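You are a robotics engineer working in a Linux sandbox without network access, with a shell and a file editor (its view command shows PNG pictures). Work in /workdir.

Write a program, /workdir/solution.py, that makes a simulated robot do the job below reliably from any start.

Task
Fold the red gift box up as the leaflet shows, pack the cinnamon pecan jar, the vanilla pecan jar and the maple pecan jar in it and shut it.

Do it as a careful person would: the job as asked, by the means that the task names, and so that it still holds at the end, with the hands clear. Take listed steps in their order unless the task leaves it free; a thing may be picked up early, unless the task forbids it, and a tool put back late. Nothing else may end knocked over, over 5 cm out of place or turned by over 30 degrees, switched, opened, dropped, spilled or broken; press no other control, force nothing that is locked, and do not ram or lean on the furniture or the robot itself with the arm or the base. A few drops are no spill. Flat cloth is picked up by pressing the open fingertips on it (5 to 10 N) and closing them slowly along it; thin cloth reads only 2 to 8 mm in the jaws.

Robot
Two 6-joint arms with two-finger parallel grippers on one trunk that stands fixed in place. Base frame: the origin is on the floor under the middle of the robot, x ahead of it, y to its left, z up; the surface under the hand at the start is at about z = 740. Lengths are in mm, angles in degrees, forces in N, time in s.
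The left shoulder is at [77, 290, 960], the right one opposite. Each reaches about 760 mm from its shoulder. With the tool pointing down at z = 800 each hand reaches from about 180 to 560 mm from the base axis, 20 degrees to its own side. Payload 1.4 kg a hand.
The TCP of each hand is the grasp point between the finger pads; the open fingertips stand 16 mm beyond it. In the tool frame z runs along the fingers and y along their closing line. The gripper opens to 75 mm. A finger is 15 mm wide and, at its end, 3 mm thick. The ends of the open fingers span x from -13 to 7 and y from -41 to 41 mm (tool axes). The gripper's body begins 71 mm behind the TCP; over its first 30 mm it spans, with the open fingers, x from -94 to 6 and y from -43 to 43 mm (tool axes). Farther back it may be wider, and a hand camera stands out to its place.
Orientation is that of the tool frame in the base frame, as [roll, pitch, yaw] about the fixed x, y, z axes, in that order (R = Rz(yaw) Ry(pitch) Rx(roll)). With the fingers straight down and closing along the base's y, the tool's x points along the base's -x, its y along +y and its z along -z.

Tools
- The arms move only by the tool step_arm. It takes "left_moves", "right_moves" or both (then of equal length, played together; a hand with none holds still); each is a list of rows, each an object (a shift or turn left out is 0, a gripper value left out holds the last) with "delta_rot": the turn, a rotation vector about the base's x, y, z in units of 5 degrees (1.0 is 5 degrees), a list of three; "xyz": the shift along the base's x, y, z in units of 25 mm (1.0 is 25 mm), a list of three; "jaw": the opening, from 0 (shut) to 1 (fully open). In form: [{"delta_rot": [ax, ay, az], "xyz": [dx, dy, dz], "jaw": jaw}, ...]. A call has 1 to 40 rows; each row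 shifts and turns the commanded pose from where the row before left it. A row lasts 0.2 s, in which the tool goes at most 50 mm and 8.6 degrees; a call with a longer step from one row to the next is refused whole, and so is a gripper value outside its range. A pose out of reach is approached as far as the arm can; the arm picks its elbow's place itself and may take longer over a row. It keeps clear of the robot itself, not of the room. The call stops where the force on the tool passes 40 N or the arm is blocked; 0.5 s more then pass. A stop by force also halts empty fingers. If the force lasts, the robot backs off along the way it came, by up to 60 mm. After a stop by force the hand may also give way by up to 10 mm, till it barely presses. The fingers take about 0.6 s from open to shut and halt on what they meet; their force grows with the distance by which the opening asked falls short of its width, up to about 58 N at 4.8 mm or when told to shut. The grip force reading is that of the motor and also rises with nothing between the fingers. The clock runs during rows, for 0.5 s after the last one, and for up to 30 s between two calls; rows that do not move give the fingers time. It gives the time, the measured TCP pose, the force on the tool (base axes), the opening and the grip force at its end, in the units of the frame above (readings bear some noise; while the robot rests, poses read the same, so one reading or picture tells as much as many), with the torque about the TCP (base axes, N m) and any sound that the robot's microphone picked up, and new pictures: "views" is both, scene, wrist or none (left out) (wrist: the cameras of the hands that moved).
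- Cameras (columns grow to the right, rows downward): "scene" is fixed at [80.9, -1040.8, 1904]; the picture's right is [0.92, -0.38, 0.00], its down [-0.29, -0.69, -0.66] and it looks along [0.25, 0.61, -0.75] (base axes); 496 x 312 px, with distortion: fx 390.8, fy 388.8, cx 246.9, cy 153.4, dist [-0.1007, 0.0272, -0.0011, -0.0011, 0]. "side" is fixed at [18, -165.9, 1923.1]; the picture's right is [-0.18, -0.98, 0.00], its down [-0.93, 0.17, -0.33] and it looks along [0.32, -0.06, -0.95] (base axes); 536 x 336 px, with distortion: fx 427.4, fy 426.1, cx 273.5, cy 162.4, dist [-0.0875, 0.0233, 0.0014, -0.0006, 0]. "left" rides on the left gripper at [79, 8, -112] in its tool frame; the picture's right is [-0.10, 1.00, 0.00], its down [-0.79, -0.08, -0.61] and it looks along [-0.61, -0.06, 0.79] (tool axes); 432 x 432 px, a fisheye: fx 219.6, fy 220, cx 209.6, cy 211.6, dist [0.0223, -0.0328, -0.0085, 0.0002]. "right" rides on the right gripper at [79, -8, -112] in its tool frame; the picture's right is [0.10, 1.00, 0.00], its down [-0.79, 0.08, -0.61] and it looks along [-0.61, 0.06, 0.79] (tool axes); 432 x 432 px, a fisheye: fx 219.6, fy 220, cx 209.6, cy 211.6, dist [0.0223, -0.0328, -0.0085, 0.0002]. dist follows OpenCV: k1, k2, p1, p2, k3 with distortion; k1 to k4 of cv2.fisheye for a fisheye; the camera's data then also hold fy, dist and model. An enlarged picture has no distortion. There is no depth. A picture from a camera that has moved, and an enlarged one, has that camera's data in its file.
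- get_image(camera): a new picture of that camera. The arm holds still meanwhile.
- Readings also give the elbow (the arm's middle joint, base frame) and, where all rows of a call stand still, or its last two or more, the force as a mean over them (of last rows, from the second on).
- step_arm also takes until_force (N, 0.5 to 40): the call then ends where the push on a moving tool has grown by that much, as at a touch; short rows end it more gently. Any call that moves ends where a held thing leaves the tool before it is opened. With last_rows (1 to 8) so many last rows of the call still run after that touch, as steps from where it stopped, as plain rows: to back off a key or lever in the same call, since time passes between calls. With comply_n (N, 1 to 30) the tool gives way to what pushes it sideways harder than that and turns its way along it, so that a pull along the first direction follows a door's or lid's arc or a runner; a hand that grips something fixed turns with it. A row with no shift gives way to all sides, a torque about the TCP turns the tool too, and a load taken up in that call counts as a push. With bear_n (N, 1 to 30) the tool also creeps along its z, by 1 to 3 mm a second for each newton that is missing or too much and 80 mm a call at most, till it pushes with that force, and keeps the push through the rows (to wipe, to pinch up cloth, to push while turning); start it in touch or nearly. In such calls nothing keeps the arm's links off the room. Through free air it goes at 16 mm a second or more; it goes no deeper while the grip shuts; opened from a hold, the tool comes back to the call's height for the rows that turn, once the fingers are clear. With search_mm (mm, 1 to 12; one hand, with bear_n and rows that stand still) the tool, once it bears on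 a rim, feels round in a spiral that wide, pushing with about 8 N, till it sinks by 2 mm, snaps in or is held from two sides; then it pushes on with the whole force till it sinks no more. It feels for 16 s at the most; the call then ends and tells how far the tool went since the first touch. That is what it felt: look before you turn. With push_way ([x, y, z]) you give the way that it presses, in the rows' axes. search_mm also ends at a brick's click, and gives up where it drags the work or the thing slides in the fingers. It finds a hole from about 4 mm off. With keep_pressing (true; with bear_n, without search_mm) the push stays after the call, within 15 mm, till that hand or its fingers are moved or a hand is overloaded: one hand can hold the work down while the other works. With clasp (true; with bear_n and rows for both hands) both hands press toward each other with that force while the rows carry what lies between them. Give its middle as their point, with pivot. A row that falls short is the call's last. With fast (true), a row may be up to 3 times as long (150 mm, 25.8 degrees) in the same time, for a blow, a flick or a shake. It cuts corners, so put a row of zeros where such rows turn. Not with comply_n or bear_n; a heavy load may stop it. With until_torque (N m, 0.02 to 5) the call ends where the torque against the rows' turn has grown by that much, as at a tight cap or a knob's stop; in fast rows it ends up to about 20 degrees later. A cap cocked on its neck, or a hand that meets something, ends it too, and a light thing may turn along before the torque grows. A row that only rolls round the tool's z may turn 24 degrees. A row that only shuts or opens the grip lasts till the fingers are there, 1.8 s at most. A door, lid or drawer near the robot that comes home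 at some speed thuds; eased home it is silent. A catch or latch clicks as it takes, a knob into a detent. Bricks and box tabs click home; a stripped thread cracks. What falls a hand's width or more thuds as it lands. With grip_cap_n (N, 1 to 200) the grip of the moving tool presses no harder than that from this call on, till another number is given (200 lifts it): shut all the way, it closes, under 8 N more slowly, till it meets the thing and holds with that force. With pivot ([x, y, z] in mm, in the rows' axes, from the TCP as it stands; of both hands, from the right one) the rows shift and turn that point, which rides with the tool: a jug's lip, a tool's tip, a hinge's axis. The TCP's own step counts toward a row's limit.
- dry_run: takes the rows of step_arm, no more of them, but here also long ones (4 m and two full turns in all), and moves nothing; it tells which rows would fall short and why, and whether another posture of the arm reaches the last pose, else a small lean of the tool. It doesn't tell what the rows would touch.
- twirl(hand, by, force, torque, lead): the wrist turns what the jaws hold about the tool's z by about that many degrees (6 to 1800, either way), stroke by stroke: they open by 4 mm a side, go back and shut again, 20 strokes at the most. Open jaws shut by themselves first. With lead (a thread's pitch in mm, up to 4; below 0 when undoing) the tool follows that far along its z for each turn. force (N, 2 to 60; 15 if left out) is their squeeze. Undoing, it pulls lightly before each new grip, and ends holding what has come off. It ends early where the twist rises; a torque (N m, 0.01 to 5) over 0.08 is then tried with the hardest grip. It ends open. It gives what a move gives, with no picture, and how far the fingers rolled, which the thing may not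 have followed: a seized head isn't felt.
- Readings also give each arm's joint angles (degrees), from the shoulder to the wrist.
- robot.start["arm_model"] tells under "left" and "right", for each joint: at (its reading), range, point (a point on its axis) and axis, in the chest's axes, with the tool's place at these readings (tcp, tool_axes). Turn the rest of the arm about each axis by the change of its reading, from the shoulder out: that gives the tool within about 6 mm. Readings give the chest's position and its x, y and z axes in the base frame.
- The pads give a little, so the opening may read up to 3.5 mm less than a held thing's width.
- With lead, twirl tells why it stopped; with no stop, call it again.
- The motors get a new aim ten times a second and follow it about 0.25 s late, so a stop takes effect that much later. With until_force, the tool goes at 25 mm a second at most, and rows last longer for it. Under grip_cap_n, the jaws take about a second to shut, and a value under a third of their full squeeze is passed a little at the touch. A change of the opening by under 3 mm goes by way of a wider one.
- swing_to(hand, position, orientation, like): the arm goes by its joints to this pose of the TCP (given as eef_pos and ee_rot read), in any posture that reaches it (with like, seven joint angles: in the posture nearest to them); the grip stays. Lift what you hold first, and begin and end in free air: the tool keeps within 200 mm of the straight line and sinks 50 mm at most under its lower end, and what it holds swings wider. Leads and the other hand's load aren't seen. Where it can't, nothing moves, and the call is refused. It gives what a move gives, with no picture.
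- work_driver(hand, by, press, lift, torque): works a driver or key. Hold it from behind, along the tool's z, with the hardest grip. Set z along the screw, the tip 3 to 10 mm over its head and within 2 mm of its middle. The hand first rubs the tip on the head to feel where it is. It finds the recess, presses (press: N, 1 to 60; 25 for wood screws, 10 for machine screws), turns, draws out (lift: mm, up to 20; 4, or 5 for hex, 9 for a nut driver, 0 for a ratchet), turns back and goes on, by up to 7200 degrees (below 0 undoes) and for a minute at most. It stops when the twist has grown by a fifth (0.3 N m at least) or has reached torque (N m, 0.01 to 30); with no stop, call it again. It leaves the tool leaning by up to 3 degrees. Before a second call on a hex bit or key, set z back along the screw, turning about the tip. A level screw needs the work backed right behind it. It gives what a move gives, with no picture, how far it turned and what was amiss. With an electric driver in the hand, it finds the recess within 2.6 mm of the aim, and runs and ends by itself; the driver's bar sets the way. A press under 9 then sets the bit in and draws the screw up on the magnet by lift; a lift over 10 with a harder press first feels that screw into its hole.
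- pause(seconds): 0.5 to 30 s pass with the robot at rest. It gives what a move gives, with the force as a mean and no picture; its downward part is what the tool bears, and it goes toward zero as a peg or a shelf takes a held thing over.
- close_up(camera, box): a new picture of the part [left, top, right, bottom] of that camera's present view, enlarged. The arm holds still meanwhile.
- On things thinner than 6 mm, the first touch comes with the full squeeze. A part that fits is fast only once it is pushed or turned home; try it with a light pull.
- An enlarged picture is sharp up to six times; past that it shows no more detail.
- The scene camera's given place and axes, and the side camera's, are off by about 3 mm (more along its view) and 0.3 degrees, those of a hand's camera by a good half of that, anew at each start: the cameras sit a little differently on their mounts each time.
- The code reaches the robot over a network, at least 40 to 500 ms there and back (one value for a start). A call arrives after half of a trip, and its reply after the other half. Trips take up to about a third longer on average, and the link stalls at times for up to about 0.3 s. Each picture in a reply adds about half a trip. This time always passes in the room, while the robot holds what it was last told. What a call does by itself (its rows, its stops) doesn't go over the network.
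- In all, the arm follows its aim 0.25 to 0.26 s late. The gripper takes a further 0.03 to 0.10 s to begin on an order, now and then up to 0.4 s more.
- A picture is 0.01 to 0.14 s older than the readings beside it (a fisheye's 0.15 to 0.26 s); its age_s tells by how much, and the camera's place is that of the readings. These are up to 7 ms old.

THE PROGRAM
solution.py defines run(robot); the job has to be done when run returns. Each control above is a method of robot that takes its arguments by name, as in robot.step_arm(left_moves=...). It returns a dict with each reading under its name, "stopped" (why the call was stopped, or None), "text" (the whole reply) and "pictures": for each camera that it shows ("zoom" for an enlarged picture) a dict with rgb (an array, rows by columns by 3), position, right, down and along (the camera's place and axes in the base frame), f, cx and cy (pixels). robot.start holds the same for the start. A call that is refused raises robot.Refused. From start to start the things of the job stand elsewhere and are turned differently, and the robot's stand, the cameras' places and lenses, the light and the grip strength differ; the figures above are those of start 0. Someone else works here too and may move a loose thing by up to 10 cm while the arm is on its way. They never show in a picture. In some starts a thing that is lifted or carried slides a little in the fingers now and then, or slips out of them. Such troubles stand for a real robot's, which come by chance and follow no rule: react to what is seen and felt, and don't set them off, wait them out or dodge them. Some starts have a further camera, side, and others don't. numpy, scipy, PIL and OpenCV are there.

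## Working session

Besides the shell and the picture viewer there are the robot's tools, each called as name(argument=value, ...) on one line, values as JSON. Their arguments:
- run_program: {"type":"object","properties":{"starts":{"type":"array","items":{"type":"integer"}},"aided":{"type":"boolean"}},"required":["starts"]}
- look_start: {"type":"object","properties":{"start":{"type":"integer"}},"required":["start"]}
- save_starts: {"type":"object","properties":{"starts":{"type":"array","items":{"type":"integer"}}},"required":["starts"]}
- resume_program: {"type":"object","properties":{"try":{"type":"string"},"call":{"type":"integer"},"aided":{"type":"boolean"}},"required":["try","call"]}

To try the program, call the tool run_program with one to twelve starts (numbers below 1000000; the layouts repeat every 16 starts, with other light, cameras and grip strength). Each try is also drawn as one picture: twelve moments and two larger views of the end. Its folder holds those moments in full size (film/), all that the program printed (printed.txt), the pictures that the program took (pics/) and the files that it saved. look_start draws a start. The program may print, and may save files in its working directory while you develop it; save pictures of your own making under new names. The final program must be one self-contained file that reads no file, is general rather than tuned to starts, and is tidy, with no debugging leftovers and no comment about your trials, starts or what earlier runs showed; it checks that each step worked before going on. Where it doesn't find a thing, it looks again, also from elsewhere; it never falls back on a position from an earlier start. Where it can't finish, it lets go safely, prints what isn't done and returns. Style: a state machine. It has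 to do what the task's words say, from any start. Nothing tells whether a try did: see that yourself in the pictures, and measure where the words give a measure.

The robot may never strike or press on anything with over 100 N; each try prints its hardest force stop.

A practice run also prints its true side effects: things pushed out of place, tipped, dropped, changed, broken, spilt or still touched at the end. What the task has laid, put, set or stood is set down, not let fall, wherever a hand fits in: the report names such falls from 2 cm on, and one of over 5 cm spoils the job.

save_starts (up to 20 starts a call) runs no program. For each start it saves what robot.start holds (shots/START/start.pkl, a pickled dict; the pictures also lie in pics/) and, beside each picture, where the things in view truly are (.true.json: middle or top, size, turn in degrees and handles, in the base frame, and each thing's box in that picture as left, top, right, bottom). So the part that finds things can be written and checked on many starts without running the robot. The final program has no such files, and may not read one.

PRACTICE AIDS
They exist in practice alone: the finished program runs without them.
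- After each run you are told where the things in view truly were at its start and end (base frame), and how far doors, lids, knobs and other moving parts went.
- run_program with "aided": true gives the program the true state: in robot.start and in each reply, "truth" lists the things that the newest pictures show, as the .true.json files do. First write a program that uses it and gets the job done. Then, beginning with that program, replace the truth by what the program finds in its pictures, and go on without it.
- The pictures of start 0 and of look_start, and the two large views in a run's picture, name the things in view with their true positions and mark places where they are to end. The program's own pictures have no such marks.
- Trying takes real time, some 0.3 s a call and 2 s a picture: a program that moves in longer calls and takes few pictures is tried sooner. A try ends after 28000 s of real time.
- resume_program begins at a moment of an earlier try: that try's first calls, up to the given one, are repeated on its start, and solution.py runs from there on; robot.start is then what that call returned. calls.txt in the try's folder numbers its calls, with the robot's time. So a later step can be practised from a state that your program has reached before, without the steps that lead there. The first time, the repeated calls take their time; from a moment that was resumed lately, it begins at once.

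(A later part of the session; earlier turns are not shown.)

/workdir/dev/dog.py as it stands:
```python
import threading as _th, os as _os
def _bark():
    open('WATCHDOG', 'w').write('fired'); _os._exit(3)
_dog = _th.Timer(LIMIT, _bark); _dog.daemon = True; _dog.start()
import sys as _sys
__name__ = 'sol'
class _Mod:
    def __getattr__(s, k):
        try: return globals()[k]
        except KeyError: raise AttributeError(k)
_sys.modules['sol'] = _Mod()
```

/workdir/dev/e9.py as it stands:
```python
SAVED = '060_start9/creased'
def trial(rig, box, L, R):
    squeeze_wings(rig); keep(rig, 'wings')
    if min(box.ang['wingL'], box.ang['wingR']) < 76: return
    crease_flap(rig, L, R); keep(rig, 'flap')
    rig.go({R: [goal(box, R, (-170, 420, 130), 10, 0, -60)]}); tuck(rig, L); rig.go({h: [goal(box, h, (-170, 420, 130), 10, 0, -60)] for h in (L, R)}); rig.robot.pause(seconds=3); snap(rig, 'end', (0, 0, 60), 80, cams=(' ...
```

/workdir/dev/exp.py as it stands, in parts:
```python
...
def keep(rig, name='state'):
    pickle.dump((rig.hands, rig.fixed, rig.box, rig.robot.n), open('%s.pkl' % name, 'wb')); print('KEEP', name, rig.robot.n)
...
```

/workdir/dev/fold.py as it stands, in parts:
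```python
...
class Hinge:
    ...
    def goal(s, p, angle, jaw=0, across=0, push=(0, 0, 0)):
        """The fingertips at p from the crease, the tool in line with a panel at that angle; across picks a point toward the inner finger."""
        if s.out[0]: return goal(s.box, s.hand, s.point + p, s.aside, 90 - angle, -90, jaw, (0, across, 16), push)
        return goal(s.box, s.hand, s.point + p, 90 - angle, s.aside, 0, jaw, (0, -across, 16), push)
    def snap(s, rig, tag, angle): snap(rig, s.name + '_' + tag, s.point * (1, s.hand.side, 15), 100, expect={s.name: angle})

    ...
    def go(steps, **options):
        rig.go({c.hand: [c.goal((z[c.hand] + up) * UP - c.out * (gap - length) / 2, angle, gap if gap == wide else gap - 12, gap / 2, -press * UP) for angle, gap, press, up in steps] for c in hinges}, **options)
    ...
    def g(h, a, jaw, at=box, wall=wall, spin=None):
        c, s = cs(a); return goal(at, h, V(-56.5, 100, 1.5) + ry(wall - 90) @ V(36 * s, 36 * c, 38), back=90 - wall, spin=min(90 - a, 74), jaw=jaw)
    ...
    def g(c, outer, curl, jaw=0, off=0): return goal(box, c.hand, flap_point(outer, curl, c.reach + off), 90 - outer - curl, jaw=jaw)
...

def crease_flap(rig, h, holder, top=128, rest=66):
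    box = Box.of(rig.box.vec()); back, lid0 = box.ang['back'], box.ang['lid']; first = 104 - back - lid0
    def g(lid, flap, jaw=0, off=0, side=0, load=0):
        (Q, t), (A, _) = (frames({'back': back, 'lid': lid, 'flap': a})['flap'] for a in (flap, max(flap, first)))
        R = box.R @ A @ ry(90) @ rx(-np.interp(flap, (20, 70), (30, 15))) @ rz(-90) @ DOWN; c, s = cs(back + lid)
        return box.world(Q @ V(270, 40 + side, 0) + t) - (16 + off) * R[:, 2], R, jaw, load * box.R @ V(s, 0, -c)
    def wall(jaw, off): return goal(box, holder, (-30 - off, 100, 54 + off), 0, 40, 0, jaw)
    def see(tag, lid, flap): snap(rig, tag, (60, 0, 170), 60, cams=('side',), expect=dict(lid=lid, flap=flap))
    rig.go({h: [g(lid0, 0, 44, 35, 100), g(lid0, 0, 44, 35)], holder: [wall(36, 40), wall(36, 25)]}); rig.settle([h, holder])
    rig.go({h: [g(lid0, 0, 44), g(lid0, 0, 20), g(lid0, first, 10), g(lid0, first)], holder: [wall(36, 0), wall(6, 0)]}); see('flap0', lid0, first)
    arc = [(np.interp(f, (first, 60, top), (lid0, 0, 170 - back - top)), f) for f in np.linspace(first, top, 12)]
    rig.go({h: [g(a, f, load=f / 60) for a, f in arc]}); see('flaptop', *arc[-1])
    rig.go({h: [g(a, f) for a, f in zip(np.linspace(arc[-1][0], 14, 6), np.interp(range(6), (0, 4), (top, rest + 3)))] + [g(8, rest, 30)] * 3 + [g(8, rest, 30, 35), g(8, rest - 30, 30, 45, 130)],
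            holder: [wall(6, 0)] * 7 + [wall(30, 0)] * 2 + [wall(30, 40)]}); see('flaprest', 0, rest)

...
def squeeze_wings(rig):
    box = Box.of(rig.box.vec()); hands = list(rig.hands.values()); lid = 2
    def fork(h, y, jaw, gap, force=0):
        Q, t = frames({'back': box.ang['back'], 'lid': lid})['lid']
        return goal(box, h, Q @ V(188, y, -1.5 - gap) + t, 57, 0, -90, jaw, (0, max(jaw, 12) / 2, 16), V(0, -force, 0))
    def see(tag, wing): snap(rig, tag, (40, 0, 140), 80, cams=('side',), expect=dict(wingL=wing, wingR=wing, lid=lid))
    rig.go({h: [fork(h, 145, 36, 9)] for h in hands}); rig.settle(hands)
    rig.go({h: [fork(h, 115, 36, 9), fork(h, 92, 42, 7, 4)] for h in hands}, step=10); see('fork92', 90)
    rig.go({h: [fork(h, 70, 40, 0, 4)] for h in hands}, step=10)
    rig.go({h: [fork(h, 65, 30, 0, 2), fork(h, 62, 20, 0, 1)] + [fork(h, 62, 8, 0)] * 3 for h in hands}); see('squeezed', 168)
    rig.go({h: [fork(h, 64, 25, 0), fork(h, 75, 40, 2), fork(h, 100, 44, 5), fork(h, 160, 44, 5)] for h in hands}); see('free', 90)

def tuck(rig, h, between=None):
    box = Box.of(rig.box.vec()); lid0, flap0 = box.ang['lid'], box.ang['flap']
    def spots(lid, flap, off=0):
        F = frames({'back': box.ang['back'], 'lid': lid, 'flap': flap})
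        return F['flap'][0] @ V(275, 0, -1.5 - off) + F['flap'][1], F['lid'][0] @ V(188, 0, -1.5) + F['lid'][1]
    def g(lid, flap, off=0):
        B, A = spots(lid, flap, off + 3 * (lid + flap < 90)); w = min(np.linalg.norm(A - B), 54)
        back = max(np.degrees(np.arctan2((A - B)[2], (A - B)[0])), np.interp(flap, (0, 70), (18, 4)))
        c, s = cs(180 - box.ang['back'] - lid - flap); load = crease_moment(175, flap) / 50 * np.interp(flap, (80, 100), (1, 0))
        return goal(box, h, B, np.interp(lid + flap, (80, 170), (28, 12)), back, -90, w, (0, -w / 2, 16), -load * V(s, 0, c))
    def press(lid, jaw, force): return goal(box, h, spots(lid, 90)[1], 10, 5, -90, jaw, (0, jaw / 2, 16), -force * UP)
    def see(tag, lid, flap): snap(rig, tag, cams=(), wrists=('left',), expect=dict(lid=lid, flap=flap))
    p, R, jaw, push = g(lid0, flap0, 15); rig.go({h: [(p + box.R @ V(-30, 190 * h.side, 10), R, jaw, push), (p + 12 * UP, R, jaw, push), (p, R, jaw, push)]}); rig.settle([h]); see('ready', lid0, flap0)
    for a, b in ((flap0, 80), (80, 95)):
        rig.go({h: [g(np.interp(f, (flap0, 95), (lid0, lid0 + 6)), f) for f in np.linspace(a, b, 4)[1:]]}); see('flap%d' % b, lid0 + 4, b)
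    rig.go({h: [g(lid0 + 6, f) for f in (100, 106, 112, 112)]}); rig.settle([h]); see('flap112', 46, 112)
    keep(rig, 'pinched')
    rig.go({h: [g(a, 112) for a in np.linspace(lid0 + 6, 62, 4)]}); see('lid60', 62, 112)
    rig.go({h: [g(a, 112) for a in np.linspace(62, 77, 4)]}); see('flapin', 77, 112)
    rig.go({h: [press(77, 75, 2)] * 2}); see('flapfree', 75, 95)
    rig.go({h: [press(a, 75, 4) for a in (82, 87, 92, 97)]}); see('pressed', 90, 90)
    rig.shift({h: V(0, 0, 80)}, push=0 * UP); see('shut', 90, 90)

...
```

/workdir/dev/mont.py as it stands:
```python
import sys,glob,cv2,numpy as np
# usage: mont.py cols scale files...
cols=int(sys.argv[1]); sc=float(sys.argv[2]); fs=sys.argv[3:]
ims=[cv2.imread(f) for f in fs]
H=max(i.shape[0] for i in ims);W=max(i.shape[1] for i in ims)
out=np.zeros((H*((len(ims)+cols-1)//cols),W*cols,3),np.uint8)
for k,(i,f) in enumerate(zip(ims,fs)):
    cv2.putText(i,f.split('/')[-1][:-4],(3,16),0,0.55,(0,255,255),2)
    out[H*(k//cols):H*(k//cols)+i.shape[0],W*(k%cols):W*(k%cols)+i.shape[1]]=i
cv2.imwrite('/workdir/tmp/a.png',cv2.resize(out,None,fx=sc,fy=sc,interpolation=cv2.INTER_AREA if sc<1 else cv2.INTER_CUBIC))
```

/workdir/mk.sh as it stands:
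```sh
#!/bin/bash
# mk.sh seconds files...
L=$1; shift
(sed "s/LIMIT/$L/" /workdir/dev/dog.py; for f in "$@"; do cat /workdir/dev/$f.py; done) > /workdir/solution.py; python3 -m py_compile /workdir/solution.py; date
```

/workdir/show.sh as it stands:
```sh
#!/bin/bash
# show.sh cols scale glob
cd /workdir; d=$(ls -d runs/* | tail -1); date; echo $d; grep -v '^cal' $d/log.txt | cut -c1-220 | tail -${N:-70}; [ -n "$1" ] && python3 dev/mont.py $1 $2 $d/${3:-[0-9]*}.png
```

```bash
cd /workdir && python3 - <<'E'
s=open('dev/fold.py').read()
s=s.replace("[fork(h, 65, 30, 0, 2), fork(h, 62, 20, 0, 1)] + [fork(h, 62, 8, 0)] * 3","[fork(h, 65, 30, 0, 2)] + [fork(h, 62, 22, 0, 1)] * 3").replace("[fork(h, 64, 25, 0), fork(h, 75, 40, 2)","[fork(h, 64, 30, 0), fork(h, 75, 40, 2)")
s=s.replace("top=128, rest=66","top=110, rest=55")
s=s.replace("for f in (100, 106, 112, 112)","for f in (98, 101, 101)").replace("g(a, 112)","g(a, 101)")
open('dev/fold.py','w').write(s)
s=open('dev/e9.py').read()
s=s.replace("< 76","< 70").replace("snap(rig, 'end', (0, 0, 60), 80, cams=('scene', 'side')); snap(rig, 'end', (-30, 0, 60), 30, cams=('side',))","rig.go({L: [goal(box, L, (-80, 180, 130), 0, 10, -15)]}); snap(rig, 'end', cams=(), wrists=('left',))")
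open('dev/e9.py','w').write(s)
E
./mk.sh 900 base model see move exp fold e9
```

```text
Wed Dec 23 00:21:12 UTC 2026
```

resume_program(try="060_start9", call=360, aided=true)

```text
start 9: the program ran to its end; ended at 668 s after 48 calls; force stops 0; side effects: gift box lid is still touched; gift box flap is still touched; gift jar vanilla does not stay where it was left; gift box does not stay where it was left; gift jar maple does not stay where it was left; gift jar cinnamon does not stay where it was left; picture: runs/064_start9/film.png
truly, at the start (base frame, mm): red gift box middle [388.0, 30.0, 741.0], turned -82.0 degrees; cinnamon pecan jar middle [518.0, 240.0, 761.0], turned -59.0 degrees; red gift box inside top [392.0, 31.0, 743.0], turned -82.0 degrees; vanilla pecan jar middle [604.0, 217.0, 761.0], turned 11.0 degrees; maple pecan jar middle [361.0, -273.0, 761.0], turned -90.0 degrees; red gift box right front ear middle [319.0, -106.0, 741.0], turned to -0.0 degrees (shut 90.0, open 0.0); red gift box right outer wall middle [407.0, -104.0, 741.0], turned to -0.0 degrees (shut 90.0, open 0.0); red gift box front wall middle [300.0, 18.0, 741.0], turned to 0.0 degrees (shut 90.0, open 0.0); red gift box right wall top middle [412.0, -140.0, 741.0], turned to 0.0 degrees (shut 90.0, open 0.0); red gift box right inner wall middle [417.0, -175.0, 741.0], turned to 0.0 degrees (shut 90.0, open 0.0); red gift box right back ear middle [492.0, -81.0, 741.0], turned to 0.0 degrees (shut 90.0, open 0.0); large flame ring middle [355.0, 380.0, 749.0], turned -81.0 degrees; red gift box back wall middle [476.0, 43.0, 741.0], turned to -0.0 degrees (shut 90.0, open 0.0); red gift box left front ear middle [284.0, 142.0, 741.0],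 turned to -0.0 degrees (shut 90.0, open 0.0); red gift box left outer wall middle [369.0, 165.0, 741.0], turned to -0.0 degrees (shut 90.0, open 0.0); red gift box right lid wing middle [579.0, -60.0, 741.0], turned to 0.0 degrees (shut 90.0, open 0.0)
truly, at the end (base frame, mm): red gift box middle [302.0, 255.0, 755.0], turned -36.0 degrees; cinnamon pecan jar middle [333.0, 266.0, 785.0], turned -45.0 degrees; red gift box inside top [303.0, 258.0, 757.0], turned -36.0 degrees; vanilla pecan jar middle [296.0, 294.0, 777.0], turned -8.0 degrees; maple pecan jar middle [258.0, 321.0, 768.0], turned -7.0 degrees; red gift box tuck flap middle [261.0, 254.0, 932.0], turned to -27.5 degrees (shut 90.0, open 0.0); red gift box lid middle [297.0, 283.0, 865.0], turned to 42.7 degrees (shut 90.0, open 0.0); red gift box left lid wing middle [214.0, 320.0, 832.0], turned to 87.3 degrees (shut 90.0, open 0.0); red gift box left wall top middle [208.0, 313.0, 801.0], turned to 86.2 degrees (shut 90.0, open 0.0); red gift box left inner wall middle [217.0, 311.0, 771.0], turned to 93.1 degrees (shut 90.0, open 0.0); red gift box left outer wall middle [212.0, 315.0, 768.0], turned to 89.6 degrees (shut 90.0, open 0.0); red gift box left back ear middle [234.0, 341.0, 774.0], turned to 89.8 degrees (shut 90.0, open 0.0); red gift box back wall middle [329.0, 305.0, 793.0], turned to 83.5 degrees (shut 90.0, open 0.0); red gift box front wall middle [263.0, 209.0, 781.0], turned to 89.6 degrees (shut 90.0, open 0.0); red gift box right lid wing middle [363.0, 213.0, 866.0], turned to 87.4 degrees (shut 90.0, open 0.0); red gift box right wall top middle [368.0, 199.0, 838.0], turned to 77.7 degrees (shut 90.0, open 0.0)
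truly, parts that move: red gift box right front ear turns from 90 (shut) to 0 (open) degrees: -0 at the start, -0 to -0 on the way, -0 at the end; red gift box right outer wall turns from 90 (shut) to 0 (open) degrees: -0 at the start, -0 to 90.3 on the way, 89.7 at the end; red gift box front wall turns from 90 (shut) to 0 (open) degrees: 0 at the start, 0 to 89.6 on the way, 89.6 at the end; red gift box right wall top turns from 90 (shut) to 0 (open) degrees: 0 at the start, 0 to 81.2 on the way, 77.7 at the end; red gift box right inner wall turns from 90 (shut) to 0 (open) degrees: 0 at the start, 0 to 101.4 on the way, 101.4 at the end; red gift box right back ear turns from 90 (shut) to 0 (open) degrees: 0 at the start, 0 to 89.9 on the way, 89.5 at the end; red gift box back wall turns from 90 (shut) to 0 (open) degrees: -0 at the start, -0 to 87.2 on the way, 83.5 at the end; red gift box left front ear turns from 90 (shut) to 0 (open) degrees: -0 at the start, -0 to 89.5 on the way, 89.5 at the end
```

```bash
cd /workdir && ./show.sh 6 0.6 | sed 's/ \(bear\|fear\|inner\|outer\|top\)[LR]=[0-9]*//g'
```

```text
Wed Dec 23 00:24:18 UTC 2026
runs/064_start9
   fork92 | l 56,89,135 e -1,-3,3 F -2,1,-1 o42 | r 56,-87,132 e -1,5,1 F 1,-3,-2 o42
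# 366 fork92 t 601.5 box 424 -8 742 4 0 wingL=98 wingR=96
   squeezed | l 61,61,136 e -2,-1,3 F -3,2,0 o22 | r 60,-61,133 e -3,1,1 F 2,-2,1 o22
# 369 squeezed t 606.2 box 421 -12 741 4 0 lid=2 wingL=148 wingR=151
   free | l 60,164,131 e 0,0,-1 F 0,0,-1 o44 | r 59,-158,131 e -1,-1,0 F -5,2,0 o44
# 371 free t 608.6 box 422 -11 741 4 0 wingL=81 wingR=82
KEEP wings 371
   flap0 | l 66,37,216 e 1,-3,3 F 3,-1,6 o2 | r -29,-100,54 e 1,0,0 F 0,0,0 o9
# 375 flap0 t 617.6 box 422 -13 742 4 0 back=83 flap=19 front=87 lid=2 wingL=81 wingR=82
   flaptop | l 82,37,174 e 1,-5,6 F -3,1,4 o2 | r -28,-101,54 e 2,-3,0 F 1,-3,0 o9
# 377 flaptop t 622.1 box 424 -17 743 4 1 back=82 flap=107 front=87 lid=-18 wingL=81 wingR=82
   flaprest | l 27,196,248 e 1,-1,2 F -3,0,-2 o30 | r -70,-94,94 e 2,0,0 F 1,0,0 o29
# 379 flaprest t 627.2 box 424 -14 741 3 0 back=83 flap=56 front=87 lid=1 wingL=81 wingR=82
KEEP flap 379
   ready | l 80,2,219 e 0,0,-2 F 5,-2,1 o53 | r -168,-418,129 e 2,2,-1 F 0,1,0 o0
# 385 ready t 636.6 box 424 -14 741 3 0 back=83 flap=56 lid=1 wingL=81 wingR=82
   flap80 | l 59,2,191 e 6,1,0 F 6,-4,3 o54
# 387 flap80 t 638.7 box 424 -14 741 3 0 back=83 flap=85 lid=9 wingL=81 wingR=82
   flap95 | l 56,0,182 e 9,0,7 F 0,2,6 o54
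# 389 flap95 t 640.6 box 424 -14 741 3 0 back=83 flap=97 lid=10 wingL=81 wingR=82
   flap112 | l 48,-1,170 e 0,-1,-1 F 2,-1,4 o54 | r -167,-418,129 e 3,2,-1 F 0,1,1 o0
# 394 flap112 t 645.8 box 424 -15 741 3 0 back=83 flap=110 front=87 lid=14 wingL=81 wingR=82
KEEP pinched 394
   lid60 | l 7,-6,109 e 25,-9,12 F 3,0,7 o54
# 396 lid60 t 648.1 box 414 -16 741 6 0 back=87 flap=113 front=87 lid=24 wingL=81 wingR=82
   flapin | l 0,-4,87 e 13,-9,12 F 0,-4,9 o54
# 398 flapin t 650.2 box 390 -18 741 7 0 back=87 flap=93 front=87 lid=34 wingL=86 wingR=86
   flapfree | l 21,0,96 e 21,-2,9 F -1,3,13 o75
# 400 flapfree t 652.6 box 390 -18 741 7 0 back=85 flap=92 front=87 lid=13 wingL=81 wingR=82
   pressed | l 29,2,82 e 34,0,17 F -1,4,27 o75
# 402 pressed t 654.7 box 391 -17 750 7 9 back=83 flap=92 front=87 lid=29 wingL=81 wingR=83
   shut | l -5,1,138 e 1,0,-6 F 1,2,-1 o75
# 404 shut t 656.7 box 369 -18 741 6 0 back=83 flap=65 front=87 lid=17 wingL=81 wingR=82
   > 407 left hand out of reach, approached as far as the arm can: row 5 (row 5: the arm would meet the robot's body; short by 29.0 mm and 5.0 degrees)
TROUBLE out of reach
   trouble | l -94,319,137 e 31,19,7 F 2,0,18 o13 | r -169,-418,129 e 1,2,-1 F 1,0,0 o0
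# 408 trouble t 667.0 box 302 255 755 54 12 back=83 flap=-27 front=89 lid=42 wingL=87 wingR=87
KEEP trouble 408
```

View /workdir/tmp/a.png

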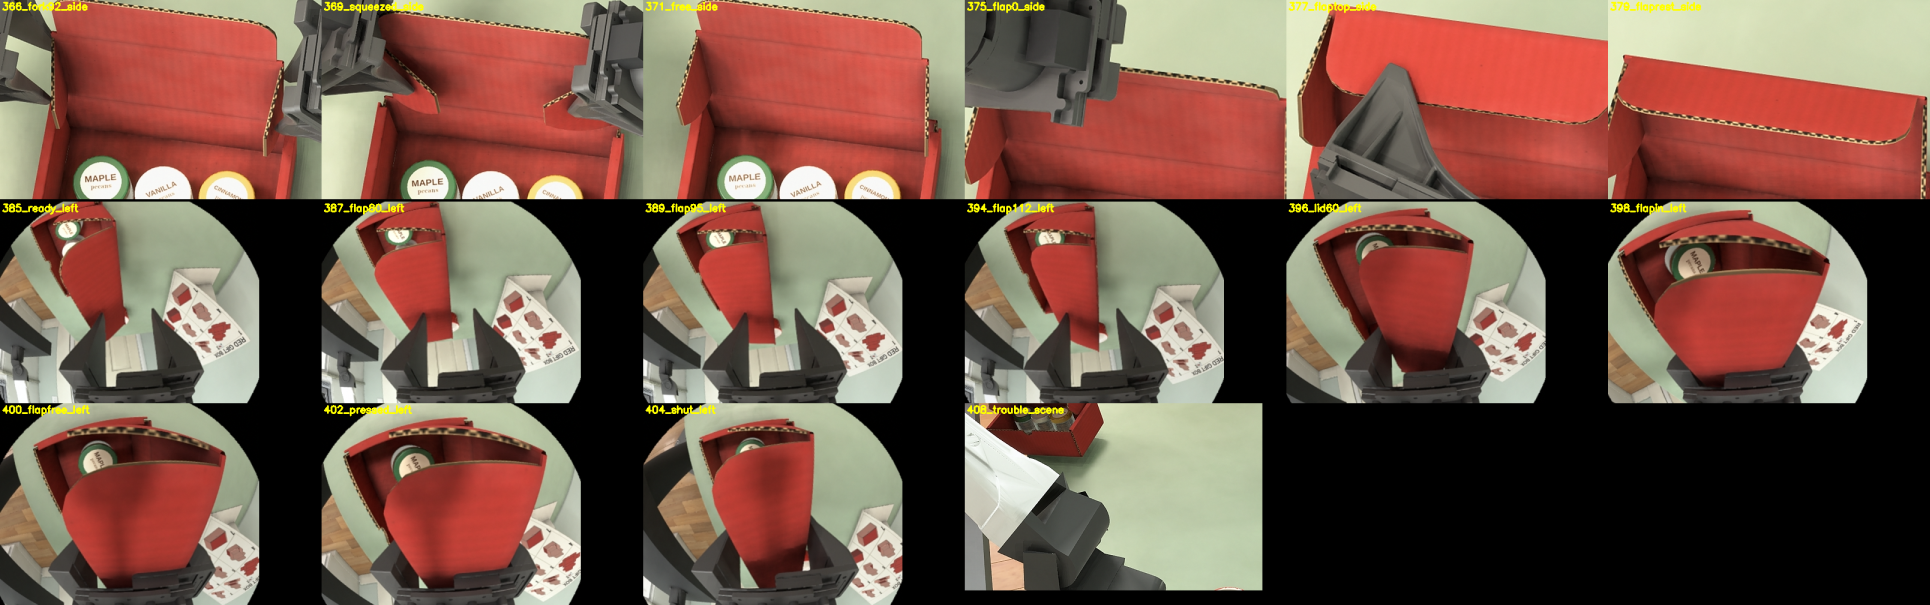

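```bash
cd /workdir && python3 - <<'E'
s=open('dev/e9.py').read()
s=s.replace("060_start9/creased","061_start9/wings").replace("    squeeze_wings(rig); keep(rig, 'wings')\n","").replace("rig.go({h: [goal(box, h, (-170, 420, 130), 10, 0, -60)] for h in (L, R)}); ","")
open('dev/e9.py','w').write(s)
E
./mk.sh 900 base model see move exp fold e9; sed -n '360,373p' runs/061_start9/calls.txt
```

```text
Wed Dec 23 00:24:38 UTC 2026
360 593.4 s get_image
361 594.9 s pause
362 596.4 s step_arm
363 597.4 s step_arm
364 600.4 s step_arm
365 600.7 s close_up
366 602.9 s step_arm
367 605.2 s step_arm
368 605.6 s close_up
369 607.7 s step_arm
370 608.0 s close_up
371 612.7 s step_arm
372 613.8 s step_arm
373 614.8 s step_arm
```

resume_program(try="061_start9", call=370, aided=true)

```text
start 9: the program ran to its end; ended at 673 s after 40 calls; force stops 0; side effects: none; picture: runs/065_start9/film.png
truly, at the start (base frame, mm): red gift box middle [388.0, 30.0, 741.0], turned -82.0 degrees; cinnamon pecan jar middle [518.0, 240.0, 761.0], turned -59.0 degrees; red gift box inside top [392.0, 31.0, 743.0], turned -82.0 degrees; vanilla pecan jar middle [604.0, 217.0, 761.0], turned 11.0 degrees; maple pecan jar middle [361.0, -273.0, 761.0], turned -90.0 degrees; red gift box right front ear middle [319.0, -106.0, 741.0], turned to -0.0 degrees (shut 90.0, open 0.0); red gift box right outer wall middle [407.0, -104.0, 741.0], turned to -0.0 degrees (shut 90.0, open 0.0); red gift box front wall middle [300.0, 18.0, 741.0], turned to 0.0 degrees (shut 90.0, open 0.0); red gift box right wall top middle [412.0, -140.0, 741.0], turned to 0.0 degrees (shut 90.0, open 0.0); red gift box right inner wall middle [417.0, -175.0, 741.0], turned to 0.0 degrees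 (shut 90.0, open 0.0); red gift box right back ear middle [492.0, -81.0, 741.0], turned to 0.0 degrees (shut 90.0, open 0.0); large flame ring middle [355.0, 380.0, 749.0], turned -81.0 degrees; red gift box back wall middle [476.0, 43.0, 741.0], turned to -0.0 degrees (shut 90.0, open 0.0); red gift box left front ear middle [284.0, 142.0, 741.0], turned to -0.0 degrees (shut 90.0, open 0.0); red gift box left outer wall middle [369.0, 165.0, 741.0], turned to -0.0 degrees (shut 90.0, open 0.0); red gift box right lid wing middle [579.0, -60.0, 741.0], turned to 0.0 degrees (shut 90.0, open 0.0)
truly, at the end (base frame, mm): red gift box middle [421.0, -12.0, 741.0], turned -87.0 degrees; cinnamon pecan jar middle [420.0, -67.0, 764.0], turned -106.0 degrees; red gift box inside top [425.0, -12.0, 743.0], turned -87.0 degrees; vanilla pecan jar middle [414.0, -12.0, 764.0], turned -55.0 degrees; maple pecan jar middle [413.0, 42.0, 764.0], turned -75.0 degrees; red gift box left wall top middle [416.0, 88.0, 807.0], turned to 78.7 degrees (shut 90.0, open 0.0); red gift box left outer wall middle [415.0, 92.0, 774.0], turned to 89.6 degrees (shut 90.0, open 0.0); red gift box left inner wall middle [416.0, 85.0, 776.0], turned to 100.5 degrees (shut 90.0, open 0.0); red gift box left lid wing middle [424.0, 79.0, 780.0], turned to 93.6 degrees (shut 90.0, open 0.0); red gift box front wall middle [363.0, -15.0, 774.0], turned to 87.0 degrees (shut 90.0, open 0.0); red gift box tuck flap middle [371.0, -14.0, 773.0], turned to 81.3 degrees (shut 90.0, open 0.0); red gift box lid middle [428.0, -11.0, 804.0], turned to 97.6 degrees (shut 90.0, open 0.0); large flame ring middle [355.0, 380.0, 749.0], turned -81.0 degrees; red gift box back wall middle [480.0, -9.0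, 774.0], turned to 84.8 degrees (shut 90.0, open 0.0); ramekin middle [495.0, -320.0, 763.0], turned -86.0 degrees; red gift box right wall top middle [426.0, -112.0, 807.0], turned to 79.9 degrees (shut 90.0, open 0.0)
truly, parts that move: red gift box right front ear turns from 90 (shut) to 0 (open) degrees: -0 at the start, -0 to 89.5 on the way, 89.5 at the end; red gift box right outer wall turns from 90 (shut) to 0 (open) degrees: -0 at the start, -0 to 89.7 on the way, 89.7 at the end; red gift box front wall turns from 90 (shut) to 0 (open) degrees: 0 at the start, 0 to 90.7 on the way, 87 at the end; red gift box right wall top turns from 90 (shut) to 0 (open) degrees: 0 at the start, 0 to 81.2 on the way, 79.9 at the end; red gift box right inner wall turns from 90 (shut) to 0 (open) degrees: 0 at the start, 0 to 99.2 on the way, 99.2 at the end; red gift box right back ear turns from 90 (shut) to 0 (open) degrees: 0 at the start, 0 to 89.9 on the way, 89.9 at the end; red gift box back wall turns from 90 (shut) to 0 (open) degrees: -0 at the start, -0 to 85.1 on the way, 84.8 at the end; red gift box left front ear turns from 90 (shut) to 0 (open) degrees: -0 at the start, -0 to 89.5 on the way, 89.5 at the end
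```

```bash
cd /workdir && ./show.sh 6 0.6 | sed 's/ \(bear\|fear\|inner\|outer\|top\)[LR]=[0-9]*//g'
```

```text
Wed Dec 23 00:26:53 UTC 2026
runs/065_start9
   flap0 | l 66,41,212 e -1,1,-1 F 2,0,4 o3 | r -30,-100,53 e 0,0,-1 F -2,0,-1 o8
# 377 flap0 t 624.5 box 422 -11 742 5 0 back=83 flap=14 front=90 lid=4 wingL=93 wingR=93
   flaptop | l 85,43,173 e 3,1,5 F -3,-1,4 o3
# 379 flaptop t 629.1 box 424 -12 742 4 0 back=82 flap=105 front=90 lid=-16 wingL=93 wingR=93
   flaprest | l 25,197,246 e 2,2,-1 F -3,1,-2 o30 | r -70,-98,94 e 0,1,0 F 1,1,-1 o30
# 381 flaprest t 634.0 box 423 -12 741 4 0 back=82 flap=54 front=90 wingL=93 wingR=93
KEEP flap 381
   ready | l 83,2,223 e 0,1,1 F 5,-3,1 o54 | r -170,-419,129 e 0,1,-1 F -1,1,0 o0
# 387 ready t 643.6 box 423 -12 741 4 0 back=82 flap=54 wingL=93 wingR=93
   flap80 | l 61,2,194 e 7,2,3 F 6,-2,3 o54
# 389 flap80 t 645.5 box 423 -12 741 4 0 back=82 flap=79 lid=9 wingL=93 wingR=93
   flap95 | l 58,2,184 e 11,1,9 F -2,4,3 o54
# 391 flap95 t 647.5 box 423 -12 741 4 0 back=82 flap=95 lid=9 wingL=93 wingR=93
   flap112 | l 47,-1,170 e -1,-1,-1 F -4,3,2 o53
# 396 flap112 t 652.5 box 423 -12 741 4 0 back=83 flap=109 front=90 lid=13 wingL=93 wingR=93
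KEEP pinched 396
   lid60 | l -15,-5,97 e 4,-6,-1 F 1,-2,4 o53
# 398 lid60 t 655.4 box 423 -12 741 4 0 back=85 flap=105 front=90 lid=67 wingL=93 wingR=93
   > 399 stopped in row 4 (left hand): the held thing left the tool
   flapin | l -19,-3,79 e 5,-6,4 F 0,1,3 o53
# 401 flapin t 659.0 box 423 -12 741 4 0 back=85 flap=103 front=90 lid=79 wingL=93 wingR=93
   flapfree | l -29,-1,87 e 5,0,0 F -3,2,2 o74
# 403 flapfree t 661.3 box 421 -12 741 3 0 back=84 flap=94 front=87 lid=77 wingL=93 wingR=93
   pressed | l -30,-2,67 e 7,0,2 F -2,1,10 o74
# 405 pressed t 663.5 box 421 -12 741 3 0 back=84 flap=81 front=87 lid=97 wingL=93 wingR=93
   shut | l -37,0,142 e 0,1,-2 F 2,-2,-2 o74
# 407 shut t 665.5 box 421 -12 741 3 0 back=84 flap=81 front=87 lid=97 wingL=93 wingR=93
   end | l -80,180,128 e 0,0,-2 F 1,-2,0 o0
# 410 end t 672.7 box 421 -12 741 3 0 back=84 flap=81 front=87 lid=97 wingL=93
```

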